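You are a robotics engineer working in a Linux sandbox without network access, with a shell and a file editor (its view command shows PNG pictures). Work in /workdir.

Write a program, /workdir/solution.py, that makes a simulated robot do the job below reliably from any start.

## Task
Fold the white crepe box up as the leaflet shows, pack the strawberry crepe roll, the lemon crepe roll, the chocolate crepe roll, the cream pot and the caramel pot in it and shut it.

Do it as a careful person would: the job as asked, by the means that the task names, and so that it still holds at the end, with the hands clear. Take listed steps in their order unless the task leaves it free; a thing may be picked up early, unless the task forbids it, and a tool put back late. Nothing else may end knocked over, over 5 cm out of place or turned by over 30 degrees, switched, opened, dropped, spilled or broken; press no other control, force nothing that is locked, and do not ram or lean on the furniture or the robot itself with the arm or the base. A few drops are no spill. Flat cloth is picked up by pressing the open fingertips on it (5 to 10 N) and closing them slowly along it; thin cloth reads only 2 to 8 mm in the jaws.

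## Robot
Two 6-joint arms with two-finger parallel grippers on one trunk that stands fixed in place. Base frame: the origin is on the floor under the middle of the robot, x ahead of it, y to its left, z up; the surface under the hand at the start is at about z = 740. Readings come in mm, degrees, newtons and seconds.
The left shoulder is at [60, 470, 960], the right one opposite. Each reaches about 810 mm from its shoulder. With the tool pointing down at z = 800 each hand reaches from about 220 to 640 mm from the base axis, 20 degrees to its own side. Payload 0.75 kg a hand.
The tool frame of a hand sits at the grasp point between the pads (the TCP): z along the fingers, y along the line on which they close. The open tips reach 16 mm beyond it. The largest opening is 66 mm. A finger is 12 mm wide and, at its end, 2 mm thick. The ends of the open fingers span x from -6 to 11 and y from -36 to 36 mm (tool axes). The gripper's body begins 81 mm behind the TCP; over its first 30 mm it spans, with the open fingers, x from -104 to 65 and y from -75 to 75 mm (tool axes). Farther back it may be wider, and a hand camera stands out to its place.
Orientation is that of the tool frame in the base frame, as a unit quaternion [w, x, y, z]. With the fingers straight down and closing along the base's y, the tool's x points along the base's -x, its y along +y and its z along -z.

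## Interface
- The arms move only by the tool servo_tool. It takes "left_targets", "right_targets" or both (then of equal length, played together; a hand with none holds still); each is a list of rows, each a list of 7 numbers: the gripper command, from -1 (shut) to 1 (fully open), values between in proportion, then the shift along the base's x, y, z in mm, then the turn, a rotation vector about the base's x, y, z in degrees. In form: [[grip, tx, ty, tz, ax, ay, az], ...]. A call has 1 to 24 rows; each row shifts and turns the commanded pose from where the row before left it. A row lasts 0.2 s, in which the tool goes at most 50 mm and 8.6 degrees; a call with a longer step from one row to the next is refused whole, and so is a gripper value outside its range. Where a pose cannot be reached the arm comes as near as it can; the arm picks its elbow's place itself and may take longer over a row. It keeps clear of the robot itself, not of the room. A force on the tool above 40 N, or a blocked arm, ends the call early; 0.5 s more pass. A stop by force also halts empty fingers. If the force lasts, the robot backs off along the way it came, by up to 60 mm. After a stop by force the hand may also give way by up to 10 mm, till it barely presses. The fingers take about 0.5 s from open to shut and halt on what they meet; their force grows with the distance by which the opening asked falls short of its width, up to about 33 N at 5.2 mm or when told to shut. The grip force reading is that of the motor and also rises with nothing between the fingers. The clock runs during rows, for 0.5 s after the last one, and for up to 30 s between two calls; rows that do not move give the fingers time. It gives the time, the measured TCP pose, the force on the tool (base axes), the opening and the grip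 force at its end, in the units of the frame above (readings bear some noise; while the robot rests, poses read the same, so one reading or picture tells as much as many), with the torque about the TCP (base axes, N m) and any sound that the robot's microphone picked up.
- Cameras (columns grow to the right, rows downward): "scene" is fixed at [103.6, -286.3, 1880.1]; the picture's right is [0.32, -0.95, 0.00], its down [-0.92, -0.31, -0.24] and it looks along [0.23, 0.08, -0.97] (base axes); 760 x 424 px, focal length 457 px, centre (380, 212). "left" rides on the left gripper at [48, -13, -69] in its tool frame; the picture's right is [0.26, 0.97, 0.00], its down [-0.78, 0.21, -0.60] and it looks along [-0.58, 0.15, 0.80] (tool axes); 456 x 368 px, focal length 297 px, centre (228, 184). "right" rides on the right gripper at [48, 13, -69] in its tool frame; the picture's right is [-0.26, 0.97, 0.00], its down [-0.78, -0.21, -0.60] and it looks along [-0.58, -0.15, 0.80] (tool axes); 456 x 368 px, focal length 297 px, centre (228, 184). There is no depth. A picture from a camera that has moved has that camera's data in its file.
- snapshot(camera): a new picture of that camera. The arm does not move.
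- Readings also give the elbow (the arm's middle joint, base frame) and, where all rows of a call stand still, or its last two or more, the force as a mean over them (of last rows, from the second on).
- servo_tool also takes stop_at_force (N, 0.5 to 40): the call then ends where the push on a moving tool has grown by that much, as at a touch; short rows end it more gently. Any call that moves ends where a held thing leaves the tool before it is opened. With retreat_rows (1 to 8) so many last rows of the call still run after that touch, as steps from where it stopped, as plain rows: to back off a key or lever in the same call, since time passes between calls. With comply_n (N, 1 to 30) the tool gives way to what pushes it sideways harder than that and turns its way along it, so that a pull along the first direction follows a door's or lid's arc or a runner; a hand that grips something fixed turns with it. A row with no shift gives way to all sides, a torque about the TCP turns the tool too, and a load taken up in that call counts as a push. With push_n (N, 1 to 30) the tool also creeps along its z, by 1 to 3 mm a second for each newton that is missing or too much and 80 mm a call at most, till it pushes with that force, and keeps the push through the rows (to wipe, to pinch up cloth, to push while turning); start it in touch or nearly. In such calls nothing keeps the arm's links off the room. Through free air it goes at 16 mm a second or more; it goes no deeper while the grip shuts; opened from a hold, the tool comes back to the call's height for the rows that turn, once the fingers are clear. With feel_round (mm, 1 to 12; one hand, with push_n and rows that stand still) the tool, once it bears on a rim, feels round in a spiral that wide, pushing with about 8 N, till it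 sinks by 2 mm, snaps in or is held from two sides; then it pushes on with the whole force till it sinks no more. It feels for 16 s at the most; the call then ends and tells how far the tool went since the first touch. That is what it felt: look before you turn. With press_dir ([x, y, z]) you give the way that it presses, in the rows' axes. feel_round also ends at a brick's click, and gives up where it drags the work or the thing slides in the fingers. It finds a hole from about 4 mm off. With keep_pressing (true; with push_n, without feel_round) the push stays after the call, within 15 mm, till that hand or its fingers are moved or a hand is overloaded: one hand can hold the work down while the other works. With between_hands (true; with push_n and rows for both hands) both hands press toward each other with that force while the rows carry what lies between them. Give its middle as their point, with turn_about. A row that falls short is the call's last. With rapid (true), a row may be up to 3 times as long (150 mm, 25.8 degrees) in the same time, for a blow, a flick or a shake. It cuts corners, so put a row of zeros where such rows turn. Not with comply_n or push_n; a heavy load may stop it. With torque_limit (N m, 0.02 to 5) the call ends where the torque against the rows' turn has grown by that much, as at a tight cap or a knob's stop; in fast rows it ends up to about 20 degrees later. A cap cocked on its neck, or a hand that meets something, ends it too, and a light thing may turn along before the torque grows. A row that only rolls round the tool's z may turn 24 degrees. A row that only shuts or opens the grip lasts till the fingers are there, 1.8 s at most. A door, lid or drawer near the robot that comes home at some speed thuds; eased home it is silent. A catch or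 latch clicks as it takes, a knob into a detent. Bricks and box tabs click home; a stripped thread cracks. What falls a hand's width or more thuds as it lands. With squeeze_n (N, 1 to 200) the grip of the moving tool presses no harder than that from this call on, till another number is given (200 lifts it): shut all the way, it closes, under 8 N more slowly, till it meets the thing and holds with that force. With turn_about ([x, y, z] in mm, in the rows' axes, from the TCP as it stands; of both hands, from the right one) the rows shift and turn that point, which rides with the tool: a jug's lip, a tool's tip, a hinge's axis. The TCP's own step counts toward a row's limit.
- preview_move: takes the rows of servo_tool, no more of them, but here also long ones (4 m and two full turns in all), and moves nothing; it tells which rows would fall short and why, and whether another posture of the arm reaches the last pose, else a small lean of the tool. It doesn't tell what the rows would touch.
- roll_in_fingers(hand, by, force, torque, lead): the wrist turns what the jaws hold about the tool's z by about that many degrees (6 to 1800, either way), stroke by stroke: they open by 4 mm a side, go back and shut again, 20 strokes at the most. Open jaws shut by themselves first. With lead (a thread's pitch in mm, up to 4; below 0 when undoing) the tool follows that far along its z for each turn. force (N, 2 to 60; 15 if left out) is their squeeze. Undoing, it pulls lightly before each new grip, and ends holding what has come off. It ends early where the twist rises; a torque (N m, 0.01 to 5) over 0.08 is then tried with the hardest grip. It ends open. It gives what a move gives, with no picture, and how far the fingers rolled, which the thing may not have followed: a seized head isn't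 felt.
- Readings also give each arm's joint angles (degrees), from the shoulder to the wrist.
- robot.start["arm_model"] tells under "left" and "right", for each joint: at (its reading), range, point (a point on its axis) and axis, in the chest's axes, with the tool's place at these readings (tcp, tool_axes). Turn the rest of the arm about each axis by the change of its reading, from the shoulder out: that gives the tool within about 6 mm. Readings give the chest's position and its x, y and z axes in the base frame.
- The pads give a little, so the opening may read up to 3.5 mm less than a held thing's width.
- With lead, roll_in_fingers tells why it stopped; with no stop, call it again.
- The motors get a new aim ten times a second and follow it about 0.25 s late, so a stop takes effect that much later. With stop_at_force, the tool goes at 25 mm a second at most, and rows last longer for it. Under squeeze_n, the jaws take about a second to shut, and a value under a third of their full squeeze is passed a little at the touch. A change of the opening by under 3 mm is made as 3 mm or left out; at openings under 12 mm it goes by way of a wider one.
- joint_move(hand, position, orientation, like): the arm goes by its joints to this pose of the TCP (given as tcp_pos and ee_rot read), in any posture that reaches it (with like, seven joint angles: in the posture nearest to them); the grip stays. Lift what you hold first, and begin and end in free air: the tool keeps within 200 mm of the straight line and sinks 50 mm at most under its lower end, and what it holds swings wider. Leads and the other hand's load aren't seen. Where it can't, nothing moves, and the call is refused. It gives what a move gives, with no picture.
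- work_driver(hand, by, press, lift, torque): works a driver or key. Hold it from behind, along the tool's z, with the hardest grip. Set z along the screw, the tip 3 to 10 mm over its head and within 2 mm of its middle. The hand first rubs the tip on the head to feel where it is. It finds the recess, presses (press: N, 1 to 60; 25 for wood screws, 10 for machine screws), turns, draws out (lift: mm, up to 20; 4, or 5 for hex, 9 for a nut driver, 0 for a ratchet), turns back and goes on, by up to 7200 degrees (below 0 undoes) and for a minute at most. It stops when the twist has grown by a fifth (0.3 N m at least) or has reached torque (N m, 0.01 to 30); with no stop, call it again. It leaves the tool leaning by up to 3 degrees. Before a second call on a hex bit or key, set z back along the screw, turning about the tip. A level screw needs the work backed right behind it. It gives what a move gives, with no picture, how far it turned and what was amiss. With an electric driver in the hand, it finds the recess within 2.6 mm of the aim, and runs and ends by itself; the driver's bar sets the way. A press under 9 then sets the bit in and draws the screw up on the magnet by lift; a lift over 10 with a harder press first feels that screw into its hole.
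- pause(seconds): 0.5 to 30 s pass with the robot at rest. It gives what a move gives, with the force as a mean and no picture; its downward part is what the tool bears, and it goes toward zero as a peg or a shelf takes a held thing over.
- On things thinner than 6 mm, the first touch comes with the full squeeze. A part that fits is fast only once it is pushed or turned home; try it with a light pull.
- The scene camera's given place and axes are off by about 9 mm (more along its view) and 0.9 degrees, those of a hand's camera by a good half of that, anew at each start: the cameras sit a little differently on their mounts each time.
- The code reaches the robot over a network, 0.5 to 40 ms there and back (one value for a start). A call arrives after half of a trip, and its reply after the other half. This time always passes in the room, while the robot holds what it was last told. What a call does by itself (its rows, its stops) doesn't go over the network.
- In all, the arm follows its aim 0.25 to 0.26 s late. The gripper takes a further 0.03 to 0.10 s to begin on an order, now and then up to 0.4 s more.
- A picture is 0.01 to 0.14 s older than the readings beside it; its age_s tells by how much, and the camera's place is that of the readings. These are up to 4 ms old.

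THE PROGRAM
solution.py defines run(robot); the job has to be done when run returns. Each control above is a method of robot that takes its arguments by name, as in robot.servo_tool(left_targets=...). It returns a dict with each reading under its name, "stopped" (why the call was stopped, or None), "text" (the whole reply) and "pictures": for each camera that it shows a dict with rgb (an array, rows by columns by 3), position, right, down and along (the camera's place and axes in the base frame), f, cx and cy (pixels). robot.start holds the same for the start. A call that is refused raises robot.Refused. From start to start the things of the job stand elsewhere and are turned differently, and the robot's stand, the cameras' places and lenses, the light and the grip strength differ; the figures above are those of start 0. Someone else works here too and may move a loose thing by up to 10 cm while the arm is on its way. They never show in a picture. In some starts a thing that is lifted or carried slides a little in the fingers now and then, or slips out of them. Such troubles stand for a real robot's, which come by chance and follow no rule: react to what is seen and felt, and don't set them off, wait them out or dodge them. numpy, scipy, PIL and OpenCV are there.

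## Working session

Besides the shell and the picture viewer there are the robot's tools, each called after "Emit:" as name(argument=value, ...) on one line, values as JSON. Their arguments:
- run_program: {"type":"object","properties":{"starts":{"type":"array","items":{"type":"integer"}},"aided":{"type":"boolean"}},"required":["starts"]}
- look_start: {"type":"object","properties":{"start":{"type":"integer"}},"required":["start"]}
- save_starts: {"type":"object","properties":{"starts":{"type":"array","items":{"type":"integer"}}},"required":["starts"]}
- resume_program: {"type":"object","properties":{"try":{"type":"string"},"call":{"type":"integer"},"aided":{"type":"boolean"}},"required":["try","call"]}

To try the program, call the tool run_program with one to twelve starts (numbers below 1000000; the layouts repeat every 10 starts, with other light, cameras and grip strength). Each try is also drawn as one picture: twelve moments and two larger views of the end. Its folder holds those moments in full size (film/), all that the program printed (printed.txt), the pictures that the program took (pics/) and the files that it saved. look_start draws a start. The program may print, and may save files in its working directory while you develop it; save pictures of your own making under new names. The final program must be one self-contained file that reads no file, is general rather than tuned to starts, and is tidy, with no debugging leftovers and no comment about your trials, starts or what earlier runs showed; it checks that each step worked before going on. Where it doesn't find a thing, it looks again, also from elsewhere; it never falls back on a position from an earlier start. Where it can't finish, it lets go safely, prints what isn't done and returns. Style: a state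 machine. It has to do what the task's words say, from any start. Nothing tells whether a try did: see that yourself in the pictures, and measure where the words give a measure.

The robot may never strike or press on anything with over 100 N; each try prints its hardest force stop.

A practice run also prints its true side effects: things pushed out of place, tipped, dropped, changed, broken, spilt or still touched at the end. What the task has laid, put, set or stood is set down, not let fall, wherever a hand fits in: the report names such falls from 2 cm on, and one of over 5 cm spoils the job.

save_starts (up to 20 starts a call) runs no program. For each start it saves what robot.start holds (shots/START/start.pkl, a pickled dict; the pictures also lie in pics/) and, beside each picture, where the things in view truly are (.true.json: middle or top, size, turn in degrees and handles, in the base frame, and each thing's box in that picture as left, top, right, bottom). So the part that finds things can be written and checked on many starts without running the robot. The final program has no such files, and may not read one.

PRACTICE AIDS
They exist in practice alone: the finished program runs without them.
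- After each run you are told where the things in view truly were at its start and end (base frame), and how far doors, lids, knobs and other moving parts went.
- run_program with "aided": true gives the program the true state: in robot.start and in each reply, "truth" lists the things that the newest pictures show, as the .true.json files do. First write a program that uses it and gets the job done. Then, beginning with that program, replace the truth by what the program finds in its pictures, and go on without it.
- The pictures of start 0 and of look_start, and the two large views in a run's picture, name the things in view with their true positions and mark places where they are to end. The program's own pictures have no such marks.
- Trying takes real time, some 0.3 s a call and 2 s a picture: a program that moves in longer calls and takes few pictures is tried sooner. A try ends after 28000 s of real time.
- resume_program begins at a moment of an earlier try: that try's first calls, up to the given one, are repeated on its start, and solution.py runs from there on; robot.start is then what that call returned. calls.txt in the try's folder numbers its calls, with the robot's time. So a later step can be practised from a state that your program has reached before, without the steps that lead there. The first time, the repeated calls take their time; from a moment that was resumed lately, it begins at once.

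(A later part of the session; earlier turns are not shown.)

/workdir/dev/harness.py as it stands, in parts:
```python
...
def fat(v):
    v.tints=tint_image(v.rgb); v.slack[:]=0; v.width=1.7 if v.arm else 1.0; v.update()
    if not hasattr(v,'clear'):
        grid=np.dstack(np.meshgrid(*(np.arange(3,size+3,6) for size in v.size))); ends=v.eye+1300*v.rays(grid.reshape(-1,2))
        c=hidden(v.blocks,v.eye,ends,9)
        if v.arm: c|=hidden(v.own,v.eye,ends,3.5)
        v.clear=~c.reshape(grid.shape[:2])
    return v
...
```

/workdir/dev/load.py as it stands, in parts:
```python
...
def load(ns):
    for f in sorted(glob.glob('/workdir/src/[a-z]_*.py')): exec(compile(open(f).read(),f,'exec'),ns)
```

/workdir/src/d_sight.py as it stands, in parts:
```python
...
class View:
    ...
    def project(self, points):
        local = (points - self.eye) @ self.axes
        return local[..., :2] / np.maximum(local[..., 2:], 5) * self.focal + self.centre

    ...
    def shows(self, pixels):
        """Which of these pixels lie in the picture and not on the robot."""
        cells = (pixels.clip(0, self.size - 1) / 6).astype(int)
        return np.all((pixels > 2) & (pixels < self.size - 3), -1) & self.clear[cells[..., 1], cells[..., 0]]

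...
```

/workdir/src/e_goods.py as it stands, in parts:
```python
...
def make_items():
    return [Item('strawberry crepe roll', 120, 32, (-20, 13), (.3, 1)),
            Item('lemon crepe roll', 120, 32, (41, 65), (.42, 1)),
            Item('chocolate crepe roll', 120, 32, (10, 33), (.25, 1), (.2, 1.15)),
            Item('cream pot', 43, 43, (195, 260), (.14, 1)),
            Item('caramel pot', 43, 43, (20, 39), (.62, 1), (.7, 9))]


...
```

```bash
cd /workdir; cat src/g_fold.py
```

```text
# ----------------------------------------------------------------------------------- folding

def lasting(bend):
    """The fold that a fresh crease keeps after it has been bent this far."""
    return max(0.0, .58 * (bend - 15.5))


def spring(bend, kept=0.0):
    """The moment, in N mm, with which a wall's crease resists at this bend."""
    return 6 * max(0.0, bend - max(kept, lasting(bend)))


LANE = 45.0         # how far beyond the box's middle the front wall is worked on
FRONT = ['front', 'rim', 'inner']
LATCHED = {'front': 90, 'rim': 86, 'inner': 93}
FRONT_STATES = [LATCHED] + [{'front': front, 'rim': rim, 'inner': inner} for front in range(30, 67, 3)
                            for rim, inner in ((0, 65), (0, 75), (25, 76), (42, 73))]


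class Folder(Packer):
    """The ways of folding one crease."""

    def flip_for(self, arm, ways):
        """Which finger (+1 or -1) to use so that the arm reaches ways(finger) with the least wrist roll."""
        rolls = {}
        for flip in (1, -1):
            joints = [arm.reach(target) for target in ways(flip)]
            if all(q is not None for q in joints):
                rolls[flip] = max(abs(q[5]) for q in joints)
        if not rolls:
            raise Trouble('the box is out of reach')
        return min(rolls, key=rolls.get)

    def bear_down(self, arm, target, most=32):
        """Land on a Way and press on it as hard as the force limit allows.  Gives its height error."""
        self.robot.move({arm: target._replace(push=-13 * EZ)}, speed=2.5)
        more = np.sqrt(max(0, most ** 2 - norm(arm.force[:2]) ** 2)) - arm.force[2]
        self.robot.move({arm: [target._replace(push=-np.clip(13 + share * more, 13, 30) * EZ) for share in (.5, 1)]})
        return arm.pose().p[2] - target.p[2]

    def press_harder(self, arm, most=36):
        """Add to a downward push till the force reading is this high."""
        for _ in range(3):
            more = np.sqrt(max(0, most ** 2 - norm(arm.force[:2]) ** 2)) - arm.force[2]
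            if more > 1.5:
                change = arm.lag(arm.aim, -.7 * min(more, 12) * EZ) - arm.lag(arm.aim, ZERO)
                self.robot.play({arm: [(arm.aim + change * share, arm.grip, arm.push) for share in (.5, 1, 1)]})

    def pinch(self, arm, name, along):
        """Raise a low panel: one fingertip holds its crease down, the other takes its edge round."""
        robot, low, roll = self.robot, self.box[name] < 13, 50
        start = self.box[name] if self.box[name] > 6 else 0
        flat = self.box.hinge(name, 0)
        span, rise = np.array([flat.out, flat.up]) @ (self.box.lip(name, start) - flat.origin)
        inset, first, squeeze, rate = self.variant(low)
        foot, top = -min(inset, OPEN - 5 - span), CARD / 2 - 1
        wide, hover, push = min(OPEN, span - foot + 7), 1.1 if low else 6, -23 * EZ - 2 * flat.out
        tilt = atan2(CARD - hover, wide)

        def at(flip, lean, opening=wide, height=0.0, grip=None, push=None):
            flat = self.box.hinge(name, 0)
            place = flat.origin + flat.axis * along + flat.out * foot + flat.up * (top + height)
            axes = turn(flat.axis * (lean - tilt)) @ tool_axes(-flat.up, flat.out * flip)
            return way(place, axes, finger_tip(-flip, opening), opening if grip is None else grip, push)

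        def close(lean, opening, squeeze):
            """Shut the fingers on the edge.  Gives their opening and where the inner one has come to stand."""
            robot.move({arm: at(flip, lean, opening, grip=span - 5, push=push)}, speed=1.3, hold=4, squeeze_n=squeeze)
            self.note(arm, name, 'squeezed %.1f %.1f' % (arm.place(finger_tip(-flip, arm.opening))[2], arm.place(finger_tip(flip, arm.opening))[2]))
            if arm.opening < span - 3.5:
                raise Slipped('the fingers have missed the edge')
            return arm.opening, (arm.place(finger_tip(-flip, arm.opening)) - self.box.hinge(name, 0).origin) @ flat.out

        def rolled(lean, share=1.0):
            inset = max(0, held + 1 - span)
            opening = held - inset * (1 - cos(lean)) - inset * sin(lean) * (rise + inset * sin(lean) / 2) / span
            return at(flip, lean, opening, grip=min(span, opening) - 5, push=push * share)

        flip = self.flip_for(arm, lambda flip: [at(flip, 0), at(flip, roll), at(flip, 0, height=90)])
        above = lambda: at(flip, 0, height=70 + rise / 2)
        if norm(arm.aimed().p - above().p) > 30:
            robot.swing({arm: above()})
            self.look(arm)
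        robot.move({arm: at(flip, 0, height=9)}, speed=15)
        robot.settle(arm)
        self.unsure = [between(name, max(0, start - 6), .6 * start + 50)]
        if low:
            # Rock the hand from one fingertip to the other, to feel the tilt at which both are down.
            robot.move({arm: at(flip, 2.5, push=-18 * EZ)}, speed=2.5)
            inner = arm.place(finger_tip(-flip, wide))[2]
            robot.move({arm: at(flip, -2.5, height=2, push=-18 * EZ)}, spin=2)
            tilt = min(4.5, atan2(inner - arm.place(finger_tip(flip, wide))[2] - hover, wide))
            robot.move({arm: at(flip, 0, height=3)})
        top += self.bear_down(arm, at(flip, 0), 29)
        self.note(arm, name, 'landed %.1f %.1f' % (arm.place(finger_tip(-flip, wide))[2], arm.place(finger_tip(flip, wide))[2]))
        lean = 0
        try:
            held, foot = close(0, span - foot, first)
            if low:
                # Let the outer fingertip down onto the table beside the edge, to grip as far down as can be.
                robot.move({arm: at(flip, -2, held, .8, held - 1, -20 * EZ)}, hold=2)
                held, foot = close(-1, held, squeeze)
            lean = 20
            robot.move({arm: [rolled(step) for step in np.r_[np.arange(rate / 2, roll, rate), roll]]}, spin=8.3, holding=True)
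            self.note(arm, name, 'rolled')
            lean = max(0, lasting(start + roll) - start)
            robot.move({arm: [rolled(step, .5) for step in np.linspace(roll, lean, 8)[1:]]}, holding=True)
        except Slipped:
            pass
        robot.move({arm: at(flip, lean, arm.opening, 3, arm.grip)})
        robot.move({arm: at(flip, lean, arm.opening, 6, wide)}, hold=1, squeeze_n=200)
        robot.move({arm: [at(flip, lean / 2, height=14), above()]}, speed=18)
        self.look(arm)

    def variant(self, low):
        import os
        self.tries = getattr(self, 'tries', int(re.search(r'start(\d+)', os.getcwd())[1])) + 1
        choice = [(5, 12, 16, 5), (10, 11, 11, 5), (10, 8, 8, 5), (5, 12, 16, 8)][self.tries % 4] if low else [(5, 16, 16, 5), (10, 10, 10, 5), (5, 12, 12, 5)][self.tries % 3]
        print('VARIANT', low, choice)
        return choice

    def crease(self, arm, name, along, bend, seconds):
        """Take a raised panel by its faces, bend it well over and hold it there."""
        robot, start = self.robot, self.box[name]
        press = -EZ * (.6 if name == 'inner' else 1)
        depth = min(self.box.lip(name, start)[2] - TABLE - 2, self.box.lip(name, 90)[2] - TABLE - 22)

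        def at(flip, angle, height=0.0, wide=0.0, grip=None, push=None):
            flat = self.box.hinge(name, 0)
            axes = turn(flat.axis * max(0, angle - 90)) @ tool_axes(-flat.up, flat.out * flip)
            edge = self.box.lip(name, angle) + flat.axis * along + flat.up * height
            slant = min(angle, 90)
            opening = (depth * cos(slant) + CARD) / sin(slant)
            return way(edge, axes, finger_tip(flip, opening) - EZ * depth, opening + wide if grip is None else grip, push)

        flip = self.flip_for(arm, lambda flip: [at(flip, start), at(flip, bend), at(flip, start, 90)])
        robot.swing({arm: at(flip, start, 85, 16)})
        self.look(arm)
        robot.move({arm: at(flip, start, 25, 16)}, speed=15)
        robot.settle(arm)
        robot.move({arm: at(flip, start, 1, 16)}, speed=6)
        half, self.unsure = max(start, 45), [between(name, start - 8, 105)]
        robot.move({arm: [at(flip, angle, 0, -7, push=8 * press) for angle in np.linspace(start, half, 5)]}, squeeze_n=18)
        robot.move({arm: [at(flip, angle, 0, -7, push=8 * press) for angle in np.linspace(half, 90, 9)]}, hold=1, squeeze_n=200)
        self.note(arm, name, 'closed')
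        over = np.linspace(90, bend, 13)
        robot.move({arm: [at(flip, angle, grip=0, push=np.interp(angle, (90, bend), (8, 15)) * press) for angle in over[1:]]})
        self.note(arm, name, 'bent')
        for span in seconds:
            robot.wait(span)
        self.note(arm, name, 'held')
        robot.move({arm: [at(flip, angle, grip=0, push=5 * press) for angle in over[-2::-1]]})
        robot.move({arm: at(flip, 90, grip=36)}, hold=2)
        robot.move({arm: at(flip, 90, 80, grip=36)})
        self.look(arm)

    def hem(self, arm, name, along, bend, seconds=0):
        """Fold a raised panel nearly flat: one fingertip holds the card inside it, the other finger closes over it."""
        robot, start = self.robot, self.box[name]
        flat = self.box.hinge(name, 0)
        plane = np.array([flat.out, flat.up])
        lip = lambda angle: plane @ (self.box.lip(name, angle) - flat.origin)
        inset = min(OPEN - 5 - lip(start)[0], max(18, (4 - lip(bend) @ vec(cos(50), sin(50))) / cos(50)))
        foot = vec(-inset, CARD / 2 - 1)
        bend = next(angle for angle in np.arange(bend, 90, -1) if (lip(angle) - foot) @ vec(cos(50), sin(50)) > 3)

        def at(flip, angle, height=0.0, wide=0.0, push=None):
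            flat = self.box.hinge(name, 0)
            lean = np.interp(angle, (max(start, 60), 140), (0, 50))
            closing, rising = vec(cos(lean), sin(lean)), vec(-sin(lean), cos(lean))
            face = lip(angle) - np.linspace(0, 40, 41)[:, None] * vec(cos(angle), sin(angle)) - foot
            opening = max(face[face @ rising >= 0] @ closing)
            axes = turn(flat.axis * lean) @ tool_axes(-flat.up, flat.out * flip)
            place = flat.origin + flat.axis * along + flat.out * foot[0] + flat.up * (foot[1] + height)
            opening = min(OPEN, opening + wide)
            return way(place, axes, finger_tip(-flip, opening), opening, push)

        flip = self.flip_for(arm, lambda flip: [at(flip, start), at(flip, bend), at(flip, start, 90)])
        robot.swing({arm: at(flip, start, 100, 12)})
        self.look(arm)
        robot.move({arm: at(flip, start, 9, 12)}, speed=15)
        robot.settle(arm)
        robot.move({arm: at(flip, start, 0, 12, -13 * EZ)}, speed=2.5)
        self.unsure = [between(name, start - 8, 115)]
        self.note(arm, name, 'landed inset %d bend %d' % (inset, bend))
        robot.move({arm: [at(flip, angle, 0, -2.5, -16 * EZ) for angle in np.arange(start, bend, 4)]}, squeeze_n=20)
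        robot.move({arm: at(flip, bend, 0, -3, -16 * EZ)}, hold=3)
        self.note(arm, name, 'flat')
        if seconds:
            robot.wait(seconds)
        robot.move({arm: [at(flip, angle, 0, 2, -8 * EZ) for angle in np.linspace(bend, 75, 12)]}, squeeze_n=200)
        robot.move({arm: [at(flip, 75, 4, 12), at(flip, 75, 100, 12)]}, speed=18)
        self.look(arm)

    def fold_ears(self, side, bend=160):
        """Take both ears of a side wall by their faces and bend each well in, while the other holds the box."""
        robot, ears = self.robot, {self.left: ('front ear', side), self.right: ('back ear', side)}
        starts, tilt = {arm: self.box[name] for arm, name in ears.items()}, 15 if side == NEAR else 2

        def at(arm, angle, height=0.0, grip=None):
            box = self.box.folded({('side', side): 90})
            hinge = box.hinge(ears[arm], angle)
            axes = tool_axes(hinge.out * sin(tilt) - EZ * cos(tilt), side * np.cross(hinge.out, EZ))
            return way(hinge.origin + hinge.out * 45 + EZ * (8 + height), axes, grip=grip)

        robot.swing({arm: at(arm, starts[arm], 60, 50) for arm in ears})
        self.look(*ears)
        robot.move({arm: at(arm, starts[arm]) for arm in ears}, speed=15)
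        robot.settle(*ears)
        self.unsure = [between(name, 0, 104) for name in ears.values()]
        robot.move({arm: at(arm, starts[arm], grip=0) for arm in ears}, hold=3, squeeze_n=200)
        for arm, name in ears.items():
            robot.move({arm: [at(arm, angle) for angle in np.linspace(starts[arm], bend, 21)[1:]]}, spin=8, hold=4)
            self.note(arm, name, 'bent')
            robot.move({arm: [at(arm, angle) for angle in np.linspace(bend, 86, 11)[1:]]}, spin=8)
        robot.move({arm: at(arm, 86, grip=30) for arm in ears}, hold=2)
        robot.move({arm: at(arm, 86, 65) for arm in ears}, speed=18)
        self.look(*ears)

    def hold_base(self):
        """Pin the base down with the right hand's fingertips.  Gives the Way that keeps it so."""
        arm, up = self.right, self.box.axes
        axes = up @ leaning(arm, 0, 33, EY)
        at = lambda height: way(self.box.at(LANE, -20, CARD + height), axes, grip=0)
        self.robot.swing({arm: at(90)})
        self.robot.move({arm: at(9)}, speed=15)
        self.robot.settle(arm)
        self.bear_down(arm, at(-1))
        arm.aim, arm.sense = arm.read + arm.offset, np.zeros(6)
        return arm.aimed()

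    def roll_front(self):
        """Stand the front wall up against the ears, and fold the inner wall down over them into its slots."""
        robot, box, arm = self.robot, self.box, self.left
        outward = box.axes[:, 1]

        def along(angle):
            return outward * cos(angle) + EZ * sin(angle)

        def lower_tip(place, lean, opening=OPEN, grip=OPEN, push=ZERO):
            return way(place, tool_axes(-along(90 - lean), outward), finger_tip(1, opening), grip, push)

        def on_wall(angle, radius, proud):
            return box.at(LANE, 106.5, CARD / 2) + along(angle) * radius + along(angle - 90) * proud

        def play(path, **options):
            braces = [hold._replace(push=-27 * EZ - .7 * outward * (step.push @ outward)) for step in path]
            robot.move({arm: path, self.right: braces}, **options)

        hold = self.hold_base()
        robot.swing({arm: lower_tip(on_wall(box['front'], 72, 6) + along(45) * 85, 45)})
        self.look(arm)
        if box['front'] < 22:
            start, self.unsure = box['front'], [between('front', 0, 50)]
            robot.move({arm: lower_tip(on_wall(start, 70, -7), 45)}, speed=15)
            robot.settle(arm)
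            play([lower_tip(on_wall(start, radius, 1), 45, push=-3 * EZ) for radius in (66, 57)], speed=3)
            self.note(arm, FRONT, 'under')
            lift = lambda angle, kept: lower_tip(on_wall(angle, 55.5, .3), 45, push=along(angle + 115) * spring(angle, kept) / 50)
            play([lift(angle, 0) for angle in np.arange(start + 5, 76, 5)])
            self.note(arm, FRONT, 'lifted')
            play([lift(angle, 34) for angle in np.arange(69, 38, -6)] + [lower_tip(on_wall(30, 72, 6), 50)], speed=8)
            self.look(arm)
            if box['front'] < 22:
                raise Trouble('the front wall has not come up')
        kept, self.unsure = box['front'], [FRONT_STATES]
        play([lower_tip(on_wall(kept, radius, 7), 52) for radius in (68, 43)], speed=8)
        robot.settle(arm)
        self.note(arm, FRONT, 'in')
        press = lambda angle: along(angle + 95) * spring(angle, kept) / 44
        play([lower_tip(on_wall(angle, 43, 1.6), np.interp(angle, (50, 90), (52, 42)), push=press(angle))
              for angle in np.linspace(kept, 90, 16)[1:]])
        self.note(arm, FRONT, 'up')
        self.hold = hold
        self.note(self.right, [], 'holder')

    def fork(self):
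        """Straddle the front wall and draw the inner wall down over the ears, where it hooks."""
        robot, box, arm, hold = self.robot, self.box, self.left, self.hold
        outward = box.axes[:, 1]
        start = min(box['rim'] + box['inner'], 116)

        def at(total, slack=0.0, down=7.0):
            rim = np.interp(total, (start, 135, 180), (min(box['rim'], 42), 10, 58))
            inner = box.folded({'front': 90, 'rim': rim, 'inner': total - rim}).point('inner', LANE, 166.3 + 40, -CARD / 2)
            outer = box.at(LANE, 106.5 + CARD / 2, min(45, inner[2] - TABLE))
            opening, closing = min(OPEN, norm(outer - inner) + slack), unit(outer - inner)
            push = -outward * np.interp(total, (70, 100, 120), (4, 1.5, 0)) - EZ * np.interp(total, (start, start + 35), (1, down))
            along = box.axes @ turn(EY * np.interp(total, (125, 175), (0, 21))) @ -EZ
            return way(outer, tool_axes(along - closing * (closing @ along), closing), finger_tip(1, opening), opening, push)

        def play(path, **options):
            braces = [hold._replace(push=-22 * EZ - .7 * outward * (step.push @ outward)) for step in path]
            robot.move({arm: path, self.right: braces}, **options)

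        play([at(start, 14)], speed=4)
        for a, b in ((start, 120), (120, 150), (150, 175)):
            play([at(total) for total in np.linspace(a, b, 9)], speed=4, spin=3)
            self.note(arm, FRONT, 'fork %d' % b)
        play([at(180, down=2)._replace(grip=0)], hold=6, squeeze_n=12)
        self.note(arm, FRONT, 'shut')

    def seat_tabs(self):
        """Press on the rim, while the left fingers stroke the inner wall down, till the tabs click into their slots."""
        robot, box, arm, left = self.robot, self.box, self.right, self.left
        axes, fork, clicks = box.axes @ leaning(arm, 0, 62, EY), left.aimed(), robot.clicks
        at = lambda back, height: way(box.at(-62, 101 - back, 60 + height), axes, TIP - vec(0, 8.5, 20), grip=0)
        self.rise(arm, by=50)
        robot.move({arm: [at(60, 30), at(0, 12)]}, speed=20)
        robot.settle(arm)
        self.note(arm, FRONT, 'above %.1f' % left.opening)
        self.bear_down(arm, at(0, -2), most=33)
        for opening in (0, 0, 0, 14):
            self.press_harder(arm, 35)
            stroke = fork.p * vec(1, 1, 0) + EZ * max(left.pose().p[2] - 7, TABLE + 26)
            robot.move({left: Way(stroke, fork.R, opening, -16 * EZ * (opening == 0))}, speed=1.5, hold=8)
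            self.note(arm, FRONT, 'pressed %.1f %s %.1f' % (left.opening, left.force, left.place()[2]))
            self.latched = robot.clicks > clicks
            if self.latched:
                break
        robot.set_grip(left, 40, 4, squeeze_n=200)
        robot.move({arm: [at(0, 10), at(30, 40), at(130, 70)], left: [Way(fork.p + EZ * up, fork.R) for up in (20, 50, 80)]})
        if self.latched:
            self.box = box.folded({**LATCHED, **{(name, side): 89 for name in ('side', 'front ear') for side in (NEAR, FAR)}})
```

```bash
cd /workdir; cat src/h_lid.py src/j_job.py dev/harness.py; cat tmp/sum.sh; cat tmp/f1.py tmp/f2.py tmp/t2.py
```

```text
# --------------------------------------------------------------------------------------- lid

LID_HINGE, LID_LENGTH = -159.8, 202.8
LID_STATES = [{'back': back, 'lid': lid} for back in (*range(4, 85, 5), 88) for lid in range(2, 96, 7) if abs(back - lid) < 40]


def share(total, lever):
    """How the back wall's and the lid's creases share a bend, under a push this far up the lid."""
    lids = np.linspace(0, 90, 181)
    backs = np.minimum(90, (1 + 53.3 * cos(lids) / lever) * (lids + 21.4) - 21.4)
    backs = np.minimum(backs, 2.5 * lids)
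    lid = np.interp(total, backs + lids, lids)
    return {'back': total - lid, 'lid': lid}


class Closer(Folder):
    """Raising and shutting the lid."""

    def hold_rim(self):
        """Pin the box down by the top of its front wall, with the left hand out of the lid's way."""
        arm = self.left
        at = lambda height: way(self.box.at(0, 104.5, 57.5 + height), self.box.axes @ leaning(arm, 0, 42, EY), grip=0)
        self.robot.swing({arm: at(70)})
        self.look(arm)
        self.robot.move({arm: at(10)}, speed=15)
        self.robot.settle(arm)
        self.bear_down(arm, at(0), most=26)
        self.note(arm, [], 'rim')

    def lift_lid(self, total=74):
        """Take the lid up by a wing, so that it stays clear of the table."""
        robot, arm, wing = self.robot, self.right, ('wing', NEAR)

        def at(angle, back=0.0, grip=None):
            box = self.box.folded(share(angle, 135))
            hinge, ahead = box.hinge(wing), box.hinge('lid').out
            axes = tool_axes(-hinge.out * cos(35) - ahead * sin(35), -hinge.up)
            return way(hinge.origin + ahead * 35 + hinge.out * 24 - axes[:, 2] * back, axes, grip=grip)

        start = self.box['back'] + self.box['lid']
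        robot.swing({arm: at(start, 80, 40)})
        self.look(arm)
        robot.move({arm: at(start, 0, 40)}, speed=15)
        robot.settle(arm)
        robot.move({arm: at(start, grip=0)}, hold=5, squeeze_n=8)
        self.note(arm, LID, 'gripped')
        self.unsure = [[{'back': back, 'lid': lid} for back in range(0, 25, 3) for lid in range(0, 19, 3)]]
        for a, b in ((start, 30), (30, 55), (55, total)):
            robot.move({arm: [at(angle) for angle in np.linspace(a, b, 7)[1:]]}, holding=True)
            self.note(arm, LID, 'lifted %d' % b)
        kept = {name: lasting(bend) for name, bend in share(total, 135).items()}
        rest = sum(kept.values())
        robot.move({arm: [at(angle) for angle in np.linspace(total, rest, 12)[1:]]}, holding=True)
        robot.move({arm: at(rest, grip=40)}, hold=1, squeeze_n=200)
        robot.move({arm: at(rest, 80)})
        self.box = self.box.folded(kept)
        self.note(arm, LID, 'let go')

    def push_lid(self, total=150):
        """Push the lid over from behind, low down so that the back wall leads and the wings go in."""
        robot, arm = self.robot, self.right
        start = self.box['back'] + self.box['lid']

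        def at(angle, off=0.0):
            lever = np.interp(angle, (50, 65, 80, 95), (188, 135, 90, 60))
            box = self.box.folded(share(angle, lever) if angle > start else {})
            axes = box.axes @ leaning(arm, 0, np.interp(angle, (90, 150), (55, 40)), EY)
            return way(box.point('lid', -20, LID_HINGE - lever, -CARD / 2 - 1 - off), axes, grip=0)

        under = at(start, 18)
        outside = under._replace(p=under.p - 70 * self.box.axes[:, 1] + 20 * EZ)
        robot.swing({arm: outside._replace(p=outside.p + 110 * EZ)})
        robot.move({arm: [outside, under]}, speed=18)
        robot.settle(arm)
        self.note(arm, LID, 'under')
        self.unsure = [LID_STATES]
        for a, b in ((start + 5, max(start + 10, 95)), (max(start + 10, 95), 135), (135, total)):
            robot.move({arm: [at(angle) for angle in np.linspace(a, b, 9)]}, speed=12)
            self.note(arm, LID, 'pushed %d' % b)
        self.box['back'], self.box['lid'] = 90, total - 90

    def brace_back(self):
        """Stand one right fingertip on the table, with the other behind the top of the back wall."""
        robot, arm, box = self.robot, self.right, self.box
        axes = box.axes @ leaning(arm, 0, 45, EY)
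        at = lambda off, height: way(box.at(-20, -113.5 - off, 45 + height), axes, finger_tip(1, 62), 62)
        now = arm.aimed()
        robot.move({arm: [now._replace(p=now.p - now.R[:, 2] * 45), at(25, 60), at(3, 10)]}, speed=18)
        robot.settle(arm)
        self.bear_down(arm, at(0, 0), most=26)
        self.note(arm, LID, 'braced')

    def tuck_flap(self):
        """With one left finger on the lid and one on its flap, steer the flap in behind the front wall."""
        robot, arm = self.robot, self.left
        ahead = self.box.axes[:, 1]

        def at(total, flap, radius, height=0.0, push=ZERO):
            box = self.box.folded({'back': 87, 'lid': total - 87, 'flap': flap})
            top = box.point('lid', 0, LID_HINGE - 175, -CARD / 2)
            face = box.point('flap', 0, LID_HINGE - LID_LENGTH - radius, -CARD / 2)
            closing, opening = unit(face - top), norm(face - top)
            return way(top + EZ * height, tool_axes(-EZ + closing * closing[2], closing), finger_tip(-1, opening), opening, push)

        start = min(self.box['flap'], 60) - 12
        now = arm.aimed()
        robot.move({arm: [now._replace(p=now.p + 10 * EZ), now._replace(p=now.p + 70 * ahead + 40 * EZ),
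                          at(163, start, 34, 110)._replace(p=at(163, start, 34, 110).p + 40 * ahead), at(163, start, 34, 75)]})
        robot.settle(arm)
        self.note(arm, LID, 'over')
        robot.move({arm: at(163, start, 34)}, speed=10)
        self.note(arm, LID, 'on')
        self.brace_back()
        for a, b in ((start, 80), (80, 112)):
            robot.move({arm: [at(163, flap, np.interp(flap, (start, 112), (34, 28)), push=-ahead * max(0, flap - 60) / 14)
                              for flap in np.linspace(a, b, 7)[1:]]}, speed=4, spin=3)
            self.note(arm, LID, 'flap %d' % b)
        robot.move({arm: [at(total, 110, 28, push=-3.5 * ahead) for total in np.linspace(163, 171.5, 5)[1:]]}, speed=5)
        self.note(arm, LID, 'down')
        robot.move({arm: [at(171.5, flap, 28) for flap in np.linspace(110, 45, 8)[1:]]}, speed=5)
        self.note(arm, LID, 'released')
        robot.move({arm: [at(total, 25, 30, push=-4 * EZ) for total in (173, 176, 178)]}, speed=5)
        self.note(arm, LID, 'pressed')
        robot.move({arm: at(180, 25, 30, push=-8 * EZ)}, speed=2.5, hold=2)
        self.note(arm, LID, 'home')
        self.rise(arm, self.right, by=50)
        self.note(arm, LID, 'off')


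LID = ['back', 'lid', 'flap', ('wing', NEAR), ('wing', FAR)]
# --------------------------------------------------------------------------------------- job

class Job(Closer):
    """The state machine.  Each state does one piece of work, checks it and names the next state."""

    latched = False     # whether the front wall's tabs have clicked home

    def survey(self):
        self.choose_rests()
        self.park()
        scene = self.find_blank()
        if cos(self.box.pose[5]) < 0:
            self.robot.mirror()
            self.choose_rests()
            scene = self.find_blank()
        self.box.pose[5] = wrap(self.box.pose[5])
        self.calibrate(scene)
        return 'make_room'

    def make_room(self):
        self.clear_way(list(WORK_POSES))
        return 'far_side'

    def raise_wall(self, name, pose, along, bend, seconds, enough):
        """Take a wall one stage further up.  Gives whether it stands."""
        if self.box[name] < enough:
            self.shift_box(pose, 22 if self.box[name] > 5 else 14)
            if self.box[name] < (22 if name == 'inner' else 27):
                self.pinch(self.left, name, along)
            else:
                self.crease(self.left, name, along, bend, seconds)
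        return self.box[name] >= enough

    def far_side(self):
        return 'near_side' if self.raise_wall(('side', FAR), 'far', -72, 141, [20], 72) else 'far_side'

    def near_side(self):
        return 'inner_wall' if self.raise_wall(('side', NEAR), 'near', 72, 142, [20], 72) else 'near_side'

    def inner_wall(self):
        return 'ears' if self.raise_wall('inner', 'near', -18, 140, [2], 55) else 'inner_wall'

    def ears(self):
        for side in (NEAR, FAR):
            if min(self.box[name, side] for name in ('front ear', 'back ear')) < 65:
                self.shift_box('front')
                self.fold_ears(side)
                return 'ears'
        return 'front_wall'

    def front_wall(self):
        if not self.latched:
            self.shift_box('front', 20)
            self.roll_front()
            self.fork()
            self.seat_tabs()
        self.park()
        self.look()
        self.latched &= self.box['front'] > 80
        if not self.latched:
            raise Trouble('the front wall has not latched')
        return 'lid_edges'

    def lid_edges(self):
        for name, along, bend, enough in ((('wing', NEAR), -30, 170, 87), (('wing', FAR), 30, 170, 87), ('flap', 0, 125, 55)):
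            if self.box[name] < enough:
                self.shift_box('lid', 22 if self.box['wing', NEAR] > 5 else 14)
                self.park(self.left)
                if self.box[name] < 30:
                    self.pinch(self.right, name, along)
                else:
                    self.hem(self.right, name, along, bend)
                return 'lid_edges'
        return 'packing'

    def packing(self):
        self.take_stock()
        for item in self.items:
            if not self.in_box(item):
                self.pack(item)
                return 'packing'
        return 'lid_up'

    def lid_up(self):
        if self.box['back'] + self.box['lid'] > 11:
            return 'lid_over'
        self.shift_box('lid', 22)
        self.hold_rim()
        self.lift_lid()
        self.park(self.right)
        self.look()
        return 'lid_up'

    def lid_over(self):
        if self.left.pose().p[2] > TABLE + 100:
            self.hold_rim()
        self.push_lid()
        self.tuck_flap()
        self.park()
        self.robot.wait(5)
        self.box = self.box.folded({'back': 88, 'lid': 93, 'flap': 86})
        self.look()
        if self.box['back'] + self.box['lid'] < 172:
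            raise Trouble('the lid has not stayed shut')
        return 'done'

    def run(self, state='survey'):
        visits, troubles, upset = Counter(), Counter(), False
        while state != 'done':
            visits[state] += 1
            self.setbacks = troubles[state]
            try:
                if upset:
                    self.let_go()
                    self.park()
                    if visits[state] > 36 or troubles[state] > 3:
                        break
                    if state != 'survey':
                        self.look()
                state, upset = self.step(state), visits[state] > 35
            except Trouble as trouble:
                print(f'{state}: {trouble}')
                troubles[state] += 1
                upset = True
                if troubles[state] > 6:
                    break
        if state != 'done':
            print(f'Not done: stopped at {state}.')

    def step(self, state):
        return getattr(self, state)()
from core import *
import core,os,traceback,re
SHORT={'box':'base','front wall':'front','back wall':'back','lid':'lid','lid flap':'flap','inner wall':'inner'}
class Link:
    def __init__(s,robot): s.r=robot; s.n=0; s.start=robot.start; s.truth={}; s.fresh=set(); s.when=-1; s.note(robot.start)
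    def note(s,rep):
        if 'truth' in rep:
            new={t['name'].replace('white crepe box ','').replace('white crepe ',''):t for t in rep['truth']}; s.truth.update(new)
            s.fresh=set(new)|(s.fresh if rep.get('t')==s.when else set()); s.when=rep.get('t')
        s.last=rep
        extra=[l for l in rep.get('text','').split('\n') if l and not l.startswith(('t:','left_','right_','chest','left joints','right joints','truth','picture','Picture','stops so far'))]
        return extra
    def __getattr__(s,name):
        f=getattr(s.r,name)
        def g(**kw):
            rep=f(**kw); s.n+=1; extra=s.note(rep)
            if extra and name!='snapshot': print('!!',s.n,[e[:160] for e in extra])
            return rep
        return g
def tname(name,mirrored=False):
    if isinstance(name,str): return {'front':'front wall','rim':'wall top','inner':'inner wall','back':'back wall','flap':'lid flap'}.get(name,name)
    return ('right ' if (name[1]==NEAR)!=mirrored else 'left ')+{'wing':'lid wing'}.get(name[0],name[0])
def sname(n): return n if isinstance(n,str) else ''.join(w[0] for w in n[0].split())+('N' if n[1]<0 else 'F')
def true(job,name):
    T=job.robot.link.truth; k=tname(name,job.robot.mirrored)
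    return T.get(k,{}).get('now',np.nan)
def report(job,tag=''):
    L=job.robot.link; b=job.box; T=L.truth.get('box',{})
    s=' '.join(f'{sname(n)}={b[n]:.0f}/{true(job,n):.0f}' for n in NAMES[1:] if abs(b[n])>1 or abs(true(job,n))>1)
    print(f'[{L.n} t{job.robot.time:.0f}]',tag,'box',b.pose[[0,1,5]],T.get('centre'),T.get('yaw'),T.get('tilt') or '',s)
def felt(arm):
    q=arm.aim; d=q+arm.lag(q,arm.bearable(q,arm.push))-(arm.read+arm.offset)-arm.lag(q,ZERO)
    A=np.column_stack([arm.lag(q,e)-arm.lag(q,ZERO) for e in np.eye(3)]); w=1/(PLAY+.05)
    return np.linalg.lstsq(A*w[:,None],d*w,rcond=None)[0]
def show(job,arm,tag='',point=TIP,*names):
    a=arm.aimed(); print(f'[{job.robot.link.n}]',tag,arm.name[0],'at',arm.place(point),'err',arm.place(point)-a.p-a.R@point,'F',arm.force,'ex',felt(arm),'op',arm.opening,*[f'{sname(n)}={true(job,n)}' for n in names])
def save(job,name):
    L=job.robot.link; job.robot.link=None; pickle.dump((L.n,L.truth,job),open(f'st_{name}.pkl','wb')); job.robot.link=L; print('SAVED',name,'call',L.n)
def restore(robot,run,name):
    n,truth,job=pickle.load(open(f'/workdir/runs/{run}/st_{name}.pkl','rb')); L=Link(robot); L.n=n; L.truth={**truth,**L.truth}; job.robot.link=L
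    if isinstance(job.unsure,dict): job.unsure=[]
    for it in job.items: it.__dict__.setdefault('berth',None)
    job.__class__=core.Job; job.robot.__dict__.setdefault("clicks",0)
    return job
def adopt(robot,run,name,call):
    job=restore(robot,run,name); r=job.robot; r.link.n=call; r.take(robot.start)
    for a in r.arms: r.restart(a); a.sense[:]=0; a.grip=a.opening
    T=r.link.truth; b=job.box
    for n in NAMES[1:]:
        if np.isfinite(true(job,n)): b[n]=true(job,n)
    c=T['box']['centre']; b.pose[:2]=c[0],c[1]*r.flip()[1]; b.pose[5]=wrap((T['box']['yaw']+180)*r.flip()[1]+(180 if r.mirrored else 0))
    return job
def truebox(job):
    r=job.robot; T=r.link.truth; b=job.box.folded({})
    for n in NAMES[1:]:
        if np.isfinite(true(job,n)): b[n]=true(job,n)
    c=T['box']['centre']; b.pose[:2]=c[0],c[1]*r.flip()[1]; b.pose[5]=wrap((T['box']['yaw']+180)*r.flip()[1]+(180 if r.mirrored else 0))
    return b
def verbose(job):
    def note(arm,name,tag):
        _note(job,arm,name,tag); T=job.robot.link.truth['box']; print('       box',T.get('centre'),T.get('tilt'),T.get('yaw'))
    Cell.note=lambda self,*a: note(*a)
ASSIST=[False]; CAP=[1500]
_update=Cell.update
def update(self,views):
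    k=dict(unsure=list(self.unsure)); prior=self.box.folded({}); L=self.robot.link; n=L.n; T=L.truth; err=None
    try: _update(self,views)
    except Trouble as e: err=e
    if 'box' in T: pickle.dump(dict(views=[slim(v) for v in views],prior=prior,args=k,truth=truebox(self),post=self.box.folded({}),fresh=L.fresh),open(f'look_{n:04d}.pkl','wb'))
    sheet([draw(v,self.box) for v in views],len(views),f'look_{n:04d}.jpg')
    report(self,'look '+' '.join('%s%.2f'%((v.arm.name if v.arm else 's')[0],v.agreement(self.box)) for v in views))
    if err: raise err
    if 'box' in T:
        t=truebox(self)
        for nm in NAMES[1:]:
            if tname(nm,self.robot.mirrored) in L.fresh and abs(t[nm]-self.box[nm])>8:
                print('ASSIST',sname(nm),round(self.box[nm]),t[nm])
                if ASSIST[0]: self.box[nm]=t[nm]
    return views
Cell.update=update
def slim(v):
    import copy
    v=copy.copy(v); v.tints=None; v.arm=copy.deepcopy(v.arm); v.error=v.arm.mount if v.arm else v.error.copy(); return v
def fat(v):
    v.tints=tint_image(v.rgb); v.slack[:]=0; v.width=1.7 if v.arm else 1.0; v.update()
    if not hasattr(v,'clear'):
        grid=np.dstack(np.meshgrid(*(np.arange(3,size+3,6) for size in v.size))); ends=v.eye+1300*v.rays(grid.reshape(-1,2))
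        c=hidden(v.blocks,v.eye,ends,9)
        if v.arm: c|=hidden(v.own,v.eye,ends,3.5)
        v.clear=~c.reshape(grid.shape[:2])
    return v
_step=core.Job.step
def step(self,state):
    L=self.robot.link; self.state=state; CUR[0]=self
    keep=(self.chart,self.bare,self.overhead,self.clutter); self.chart=self.bare=self.overhead=self.clutter=None
    self.robot.link=None; pickle.dump((L.n,L.truth,self),open(f'st_{L.n}.pkl','wb')); self.robot.link=L
    self.chart,self.bare,self.overhead,self.clutter=keep
    print(f'== {state} call {L.n} t {self.robot.time:.0f} cpu {time.process_time():.0f}')
    if self.robot.time>CAP[0] and state not in ('lid_up','lid_over'): print('Not done: cap'); return 'done'
    try: return _step(self,state)
    except Trouble as e:
        print('TROUBLE',L.n,' < '.join(f.name for f in traceback.extract_tb(e.__traceback__)[:1:-1])); report(self); raise
core.Job.step=step
_find=Chart.find; _init=Chart.__init__; CUR=[None]
def init(s,view,*a): _init(s,view,*a); s.view=view
def find(s,item,least):
    f=_find(s,item,least); j=CUR[0]
    if j is None: return f
    L=j.robot.link; t=L.truth.get(item.name); v=s.view
    c=np.array(t['centre'])*j.robot.flip() if t else None
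    if v.arm or f is None or c is None or norm((f[0]-c)[:2])>6:
        print(f'[{L.n}] find',item.name[:5],'by',v.arm.name if v.arm else 'scene','%.2f'%s.score,None if f is None or c is None else (f[0]-c)[:2],'' if item.name in L.fresh else 'stale',c)
    if v.arm or f is None: pickle.dump(dict(view=slim(v),item=item.name,truth=t,flip=j.robot.flip(),middle=s.points[s.points.shape[0]//2,s.points.shape[1]//2],half=s.points.shape[0]//2*s.step,pad=v.arm.place(PAD) if v.arm else None),open(f'find_{L.n:04d}.pkl','wb'))
    return f
Chart.find=find; Chart.__init__=init
def resume(robot,run,call):
    j=restore(robot,run,call); j.run(j.state); final(j)
def final(j):
    L=j.robot.link; j.robot.picture('scene'); report(j,'END')
    print('ITEMS',[(k.split()[0],t['centre'],t.get('tilt')) for k,t in L.truth.items() if k.endswith(('roll','pot'))])
def startno(): return int(re.search(r'start(\d+)',os.getcwd()).group(1))
def experiment(f):
    def run(robot):
        out=sys.stdout; sys.stdout=open('log.txt','w',buffering=1)
        try: f(robot)
        except Exception:
            print(traceback.format_exc()[-900:]); print('ABORTED',file=out)
        sys.stdout=out
    return run
def _note(self,arm,name,tag): show(self,arm,tag,TIP,*(name if isinstance(name,list) else [name]))
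Cell.note=_note
Job=core.Job
#!/bin/bash
# summary of the newest run (or run $1)
N=${1:-$(ls -d /workdir/runs/* | xargs -n1 basename | cut -d_ -f1 | sort -n | tail -1)}
for R in /workdir/runs/${N}_*; do echo "## $(basename $R)"; python3 - $R <<'P'
import sys,re,itertools
L=open(sys.argv[1]+'/log.txt').read().split('\n')
st=[l.split() for l in L if l.startswith('== ')]
print(' '.join(f'{k}x{len(g)}@{g[0][3]}' for k,g in ((k,list(g)) for k,g in itertools.groupby(st,key=lambda s:s[1]))))
for i,l in enumerate(L):
    if l.startswith('TROUBLE'): print('  ',l[8:70],'|',L[i+2][:110])
    if l.startswith(('Not done','Traceback')) or 'Error' in l: print('  ',l[:150])
    if '] END' in l: print('  ',l[:260])
A=[l[7:] for l in L if l.startswith('ASSIST')]
if A: print('   assist',len(A),'; '.join(A)[:200])
P
done
import sys; sys.path.insert(0,'/workdir/dev')
from harness import *
run=sys.argv[1]; ims=[]
for n in sys.argv[2:]:
    d=pickle.load(open(f'runs/{run}/find_{int(n):04d}.pkl','rb')); v=fat(d['view']); it=[i for i in make_items() if i.name==d['item']][0]
    c=np.array(d['truth']['centre'])*d['flip']; mid=d['middle'].copy(); 
    if not v.arm: ch=Chart(v,vec(490,0,TABLE+12),(300,720),3); k=((c-ch.points[0,0])/3).astype(int); sl=(slice(max(0,k[0]-50),k[0]+50),slice(k[1]-50,k[1]+50))
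    else: ch=Chart(v,mid,(d['half'],)*2,2); sl=(slice(None),)*2
    ch.find(it,.4)
    a=cv2.resize(v.rgb if v.arm else cv2.getRectSubPix(np.ascontiguousarray(v.rgb),(150,120),tuple(map(float,v.project(c)))),(300,242))[...,::-1].copy()
    m=np.dstack([ch.coloured(PASTRY)*255,ch.seen*70,ch.coloured(it.colour)*255]).astype(np.uint8)[sl]
    m=cv2.resize(m[::-1,::-1],(300,242),interpolation=cv2.INTER_NEAREST); cv2.putText(a,f'{n} {ch.score:.2f}',(2,14),0,.5,(0,255,0),1)
    ims.append(np.vstack([a,m]))
sheet(ims,4)
import sys,glob,os; sys.path.insert(0,'/workdir/dev')
from harness import *
def grey(v,box):
    pts=np.array([(x,y,TABLE) for x in range(300,561,10) for y in range(-480,481,10)]); pts=pts[Packer.off_blank(pts,[box.pose])>15]
    px=v.project(pts); ok=v.shows(px)&((pts-v.eye)@v.axes[:,2]>25)
    return (np.median(sample(v.rgb.astype(np.float32),px[ok][None])[0],0) if ok.sum()>60 else None)
G={}
for R in sorted(glob.glob('runs/105_*')):
    g={}
    for f in sorted(glob.glob(R+'/look_*.pkl'))[:60]:
        d=pickle.load(open(f,'rb'))
        for v in d['views']:
            k=v.arm.name if v.arm else 'scene'
            if len(g.get(k,[]))<5:
                c=grey(fat(v),d['post'])
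                if c is not None: g.setdefault(k,[]).append(c)
    s=R.split('start')[1]; G[s]={k:np.median(x,0) for k,x in g.items()}
    print(s,*[f'{k[0]} {np.median(x,0).round()} {[int(c[1]) for c in x]}' for k,x in g.items()])
pickle.dump(G,open('tmp/greys.pkl','wb'))
import sys; sys.path.insert(0,'/workdir/dev')
from harness import *
import json
good={}; 
for n in range(40):
    st=pickle.load(open(f'shots/{n}/start.pkl','rb')); j=Job(Fake(st)); v=j.view('scene')
    T=json.load(open(f'shots/{n}/pics/000_scene.true.json')); T=T if isinstance(T,list) else next(x for x in T.values() if isinstance(x,list)); T={t['name']:t for t in T}
    ch=Chart(v,vec(540,0,TABLE+12),(360,720),3); out=[]
    for it in j.items:
        f=ch.find(it,.62); t=T.get(it.name)
        c=np.array(t.get('centre') or t.get('middle')) if t else None
        vis=v.shows(v.project(it.spine(c,t['yaw']))).mean() if t else 0
        ok=f is not None and c is not None and norm((f[0]-c)[:2])<80
        if ok and vis>.9: good.setdefault(it.name,[]).append((round(float(ch.score),2),n))
        elif f is not None and not ok: print('FALSE',n,it.name,round(ch.score,2),f[0])
        elif f is None and vis>.9: print('MISS',n,it.name,round(ch.score,2))
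for k,g in good.items(): print(k,len(g),sorted(g)[:6],np.median([a for a,b in g]))
```

```bash
cd /workdir; ls runs | tail -20; grep -n "find\|TROUBLE\|== " runs/105_start16/log.txt | head -60; ls runs/105_start16/find_* | head -40; python3 tmp/f1.py 105_start16 70 76 59 2>&1 | tail -3
```

```text
101_start2
101_start3
101_start5
101_start8
102_start0
103_start1
105_start0
105_start1
105_start15
105_start16
105_start19
105_start2
105_start27
105_start3
105_start30
105_start4
105_start8
105_start9
106_start4
107_start4
1:== survey call 0 t 0 cpu 0
2:== make_room call 31 t 37 cpu 8
4:[33] find lemon by scene 0.60 None  [552. 361. 750.]
5:[35] find lemon by left -0.00 None  [552. 361. 750.]
6:[38] find lemon by left 0.93 [ 4. -1.]  [552. 361. 750.]
7:[39] find caram by scene 0.95 [-2.  6.]  [ 444. -480.  750.]
8:[42] find straw by left 0.92 [ 1. -2.]  [337. 269. 750.]
9:[46] find straw by left 0.11 None  [337. 269. 750.]
13:[51] find straw by left 0.05 None  [397. 458. 786.]
16:[57] find straw by left 0.98 [3. 2.]  [395. 460. 750.]
19:[59] find straw by scene 0.61 None  [395. 460. 750.]
20:[61] find straw by left -0.00 None  [395. 460. 750.]
21:[64] find straw by left 0.07 None  [395. 460. 750.]
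22:[67] find straw by right 0.00 None  [395. 460. 750.]
23:[70] find straw by left 0.26 None  [395. 460. 750.]
24:[73] find straw by right -0.00 None  [395. 460. 750.]
25:[76] find straw by left 0.19 None  [395. 460. 750.]
26:[79] find straw by right 0.00 None  [395. 460. 750.]
27:TROUBLE 80 seek < take_stock < clear_way < make_room
31:== make_room call 83 t 126 cpu 14
33:[84] find straw by scene 0.62 None  [395. 460. 750.]
34:[86] find straw by left -0.00 None  [395. 460. 750.]
35:[89] find straw by left 0.04 None  [395. 460. 750.]
36:[92] find straw by right 0.00 None  [395. 460. 750.]
37:[95] find straw by left 0.30 None  [395. 460. 750.]
38:[98] find straw by right 0.00 None  [395. 460. 750.]
39:[101] find straw by left 0.16 None  [395. 460. 750.]
40:[104] find straw by right 0.00 None  [395. 460. 750.]
41:TROUBLE 105 seek < take_stock < clear_way < make_room
45:== make_room call 108 t 173 cpu 16
47:[109] find straw by scene 0.61 None  [395. 460. 750.]
48:[111] find straw by left -0.00 None  [395. 460. 750.]
49:[114] find straw by left 0.02 None  [395. 460. 750.]
50:[117] find straw by right 0.00 None  [395. 460. 750.]
51:[120] find straw by left 0.38 None  [395. 460. 750.]
52:[123] find straw by right 0.00 None  [395. 460. 750.]
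53:[126] find straw by left 0.13 None  [395. 460. 750.]
54:[129] find straw by right 0.00 None  [395. 460. 750.]
55:TROUBLE 130 seek < take_stock < clear_way < make_room
59:== make_room call 133 t 219 cpu 19
61:[134] find straw by scene 0.61 None  [395. 460. 750.]
62:[136] find straw by left -0.00 None  [395. 460. 750.]
63:[139] find straw by left 0.02 None  [395. 460. 750.]
64:[142] find straw by right 0.00 None  [395. 460. 750.]
65:[145] find straw by left 0.29 None  [395. 460. 750.]
66:[148] find straw by right 0.00 None  [395. 460. 750.]
67:[151] find straw by left 0.17 None  [395. 460. 750.]
68:[154] find straw by right 0.01 None  [395. 460. 750.]
69:TROUBLE 155 seek < take_stock < clear_way < make_room
runs/105_start16/find_0033.pkl
runs/105_start16/find_0035.pkl
runs/105_start16/find_0038.pkl
runs/105_start16/find_0042.pkl
runs/105_start16/find_0046.pkl
runs/105_start16/find_0051.pkl
runs/105_start16/find_0057.pkl
runs/105_start16/find_0059.pkl
runs/105_start16/find_0061.pkl
runs/105_start16/find_0064.pkl
runs/105_start16/find_0067.pkl
runs/105_start16/find_0070.pkl
runs/105_start16/find_0073.pkl
runs/105_start16/find_0076.pkl
runs/105_start16/find_0079.pkl
runs/105_start16/find_0084.pkl
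runs/105_start16/find_0086.pkl
runs/105_start16/find_0089.pkl
runs/105_start16/find_0092.pkl
runs/105_start16/find_0095.pkl
runs/105_start16/find_0098.pkl
runs/105_start16/find_0101.pkl
runs/105_start16/find_0104.pkl
runs/105_start16/find_0109.pkl
runs/105_start16/find_0111.pkl
runs/105_start16/find_0114.pkl
runs/105_start16/find_0117.pkl
runs/105_start16/find_0120.pkl
runs/105_start16/find_0123.pkl
runs/105_start16/find_0126.pkl
runs/105_start16/find_0129.pkl
runs/105_start16/find_0134.pkl
runs/105_start16/find_0136.pkl
runs/105_start16/find_0139.pkl
runs/105_start16/find_0142.pkl
runs/105_start16/find_0145.pkl
runs/105_start16/find_0148.pkl
runs/105_start16/find_0151.pkl
runs/105_start16/find_0154.pkl
```

View /workdir/tmp/m1.png

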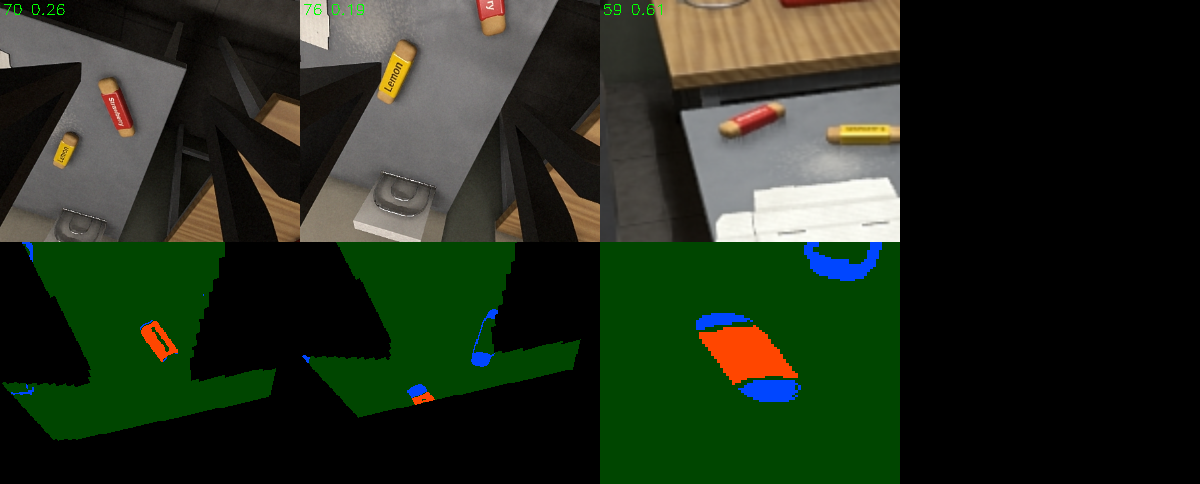

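```bash
cd /workdir; cat > tmp/c1.py <<'E'
import sys,glob,os; sys.path.insert(0,'/workdir/dev')
from harness import *
G=pickle.load(open('tmp/greys.pkl','rb'))
S={}
for R in sorted(glob.glob('runs/10[567]_*')):
    s=R.split('start')[1]
    for f in sorted(glob.glob(R+'/find_*.pkl')):
        d=pickle.load(open(f,'rb')); t=d['truth']
        if not t: continue
        v=fat(d['view']); k=v.arm.name if v.arm else 'scene'
        it=[i for i in make_items() if i.name==d['item']][0]
        c=np.array(t['centre'])*d['flip']; yaw=t.get('yaw',0)*d['flip'][1]
        e=vec(cos(yaw),sin(yaw),0); n=vec(-e[1],e[0],0)
        rgb=cv2.GaussianBlur(v.rgb.astype(np.float32),(0,0),1.5 if v.arm else .5)/G[s][k].astype(np.float32)
        hsv=cv2.cvtColor(rgb,cv2.COLOR_RGB2HSV); hsv[...,0]=(hsv[...,0]+60)%360-60
        parts={'own':[c+e*a+n*b+EZ*6 for a in (np.linspace(-25,25,8) if not it.round else np.linspace(-10,10,5)) for b in (-10,-5,0,5,10)]}
        if not it.round: parts['pastry']=[c+e*a+n*b+EZ*6 for a in (-50,-46,46,50) for b in (-5,0,5)]
        for p,pts in parts.items():
            px=v.project(np.array(pts)); ok=v.shows(px)
            if ok.sum()<4: continue
            px=px[ok].round().astype(int); S.setdefault((it.name[:5] if p=='own' else p,'hand' if v.arm else 'scene', 'held' if c[2]>760 else 'box' if abs(c[2]-753)<1.5 else 'table'),[]).append(hsv[px[:,1],px[:,0]])
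for k,x in sorted(S.items()):
    a=np.vstack(x); print(k,len(x),*[np.percentile(a[:,i],[5,25,50,75,95]).round(2 if i else 0).tolist() for i in range(3)])
E
python3 tmp/c1.py
```

```text
Traceback (most recent call last):
  File "/workdir/tmp/c1.py", line 14, in <module>
    rgb=cv2.GaussianBlur(v.rgb.astype(np.float32),(0,0),1.5 if v.arm else .5)/G[s][k].astype(np.float32)
                                                                              ~~~~^^^
KeyError: 'left'
```

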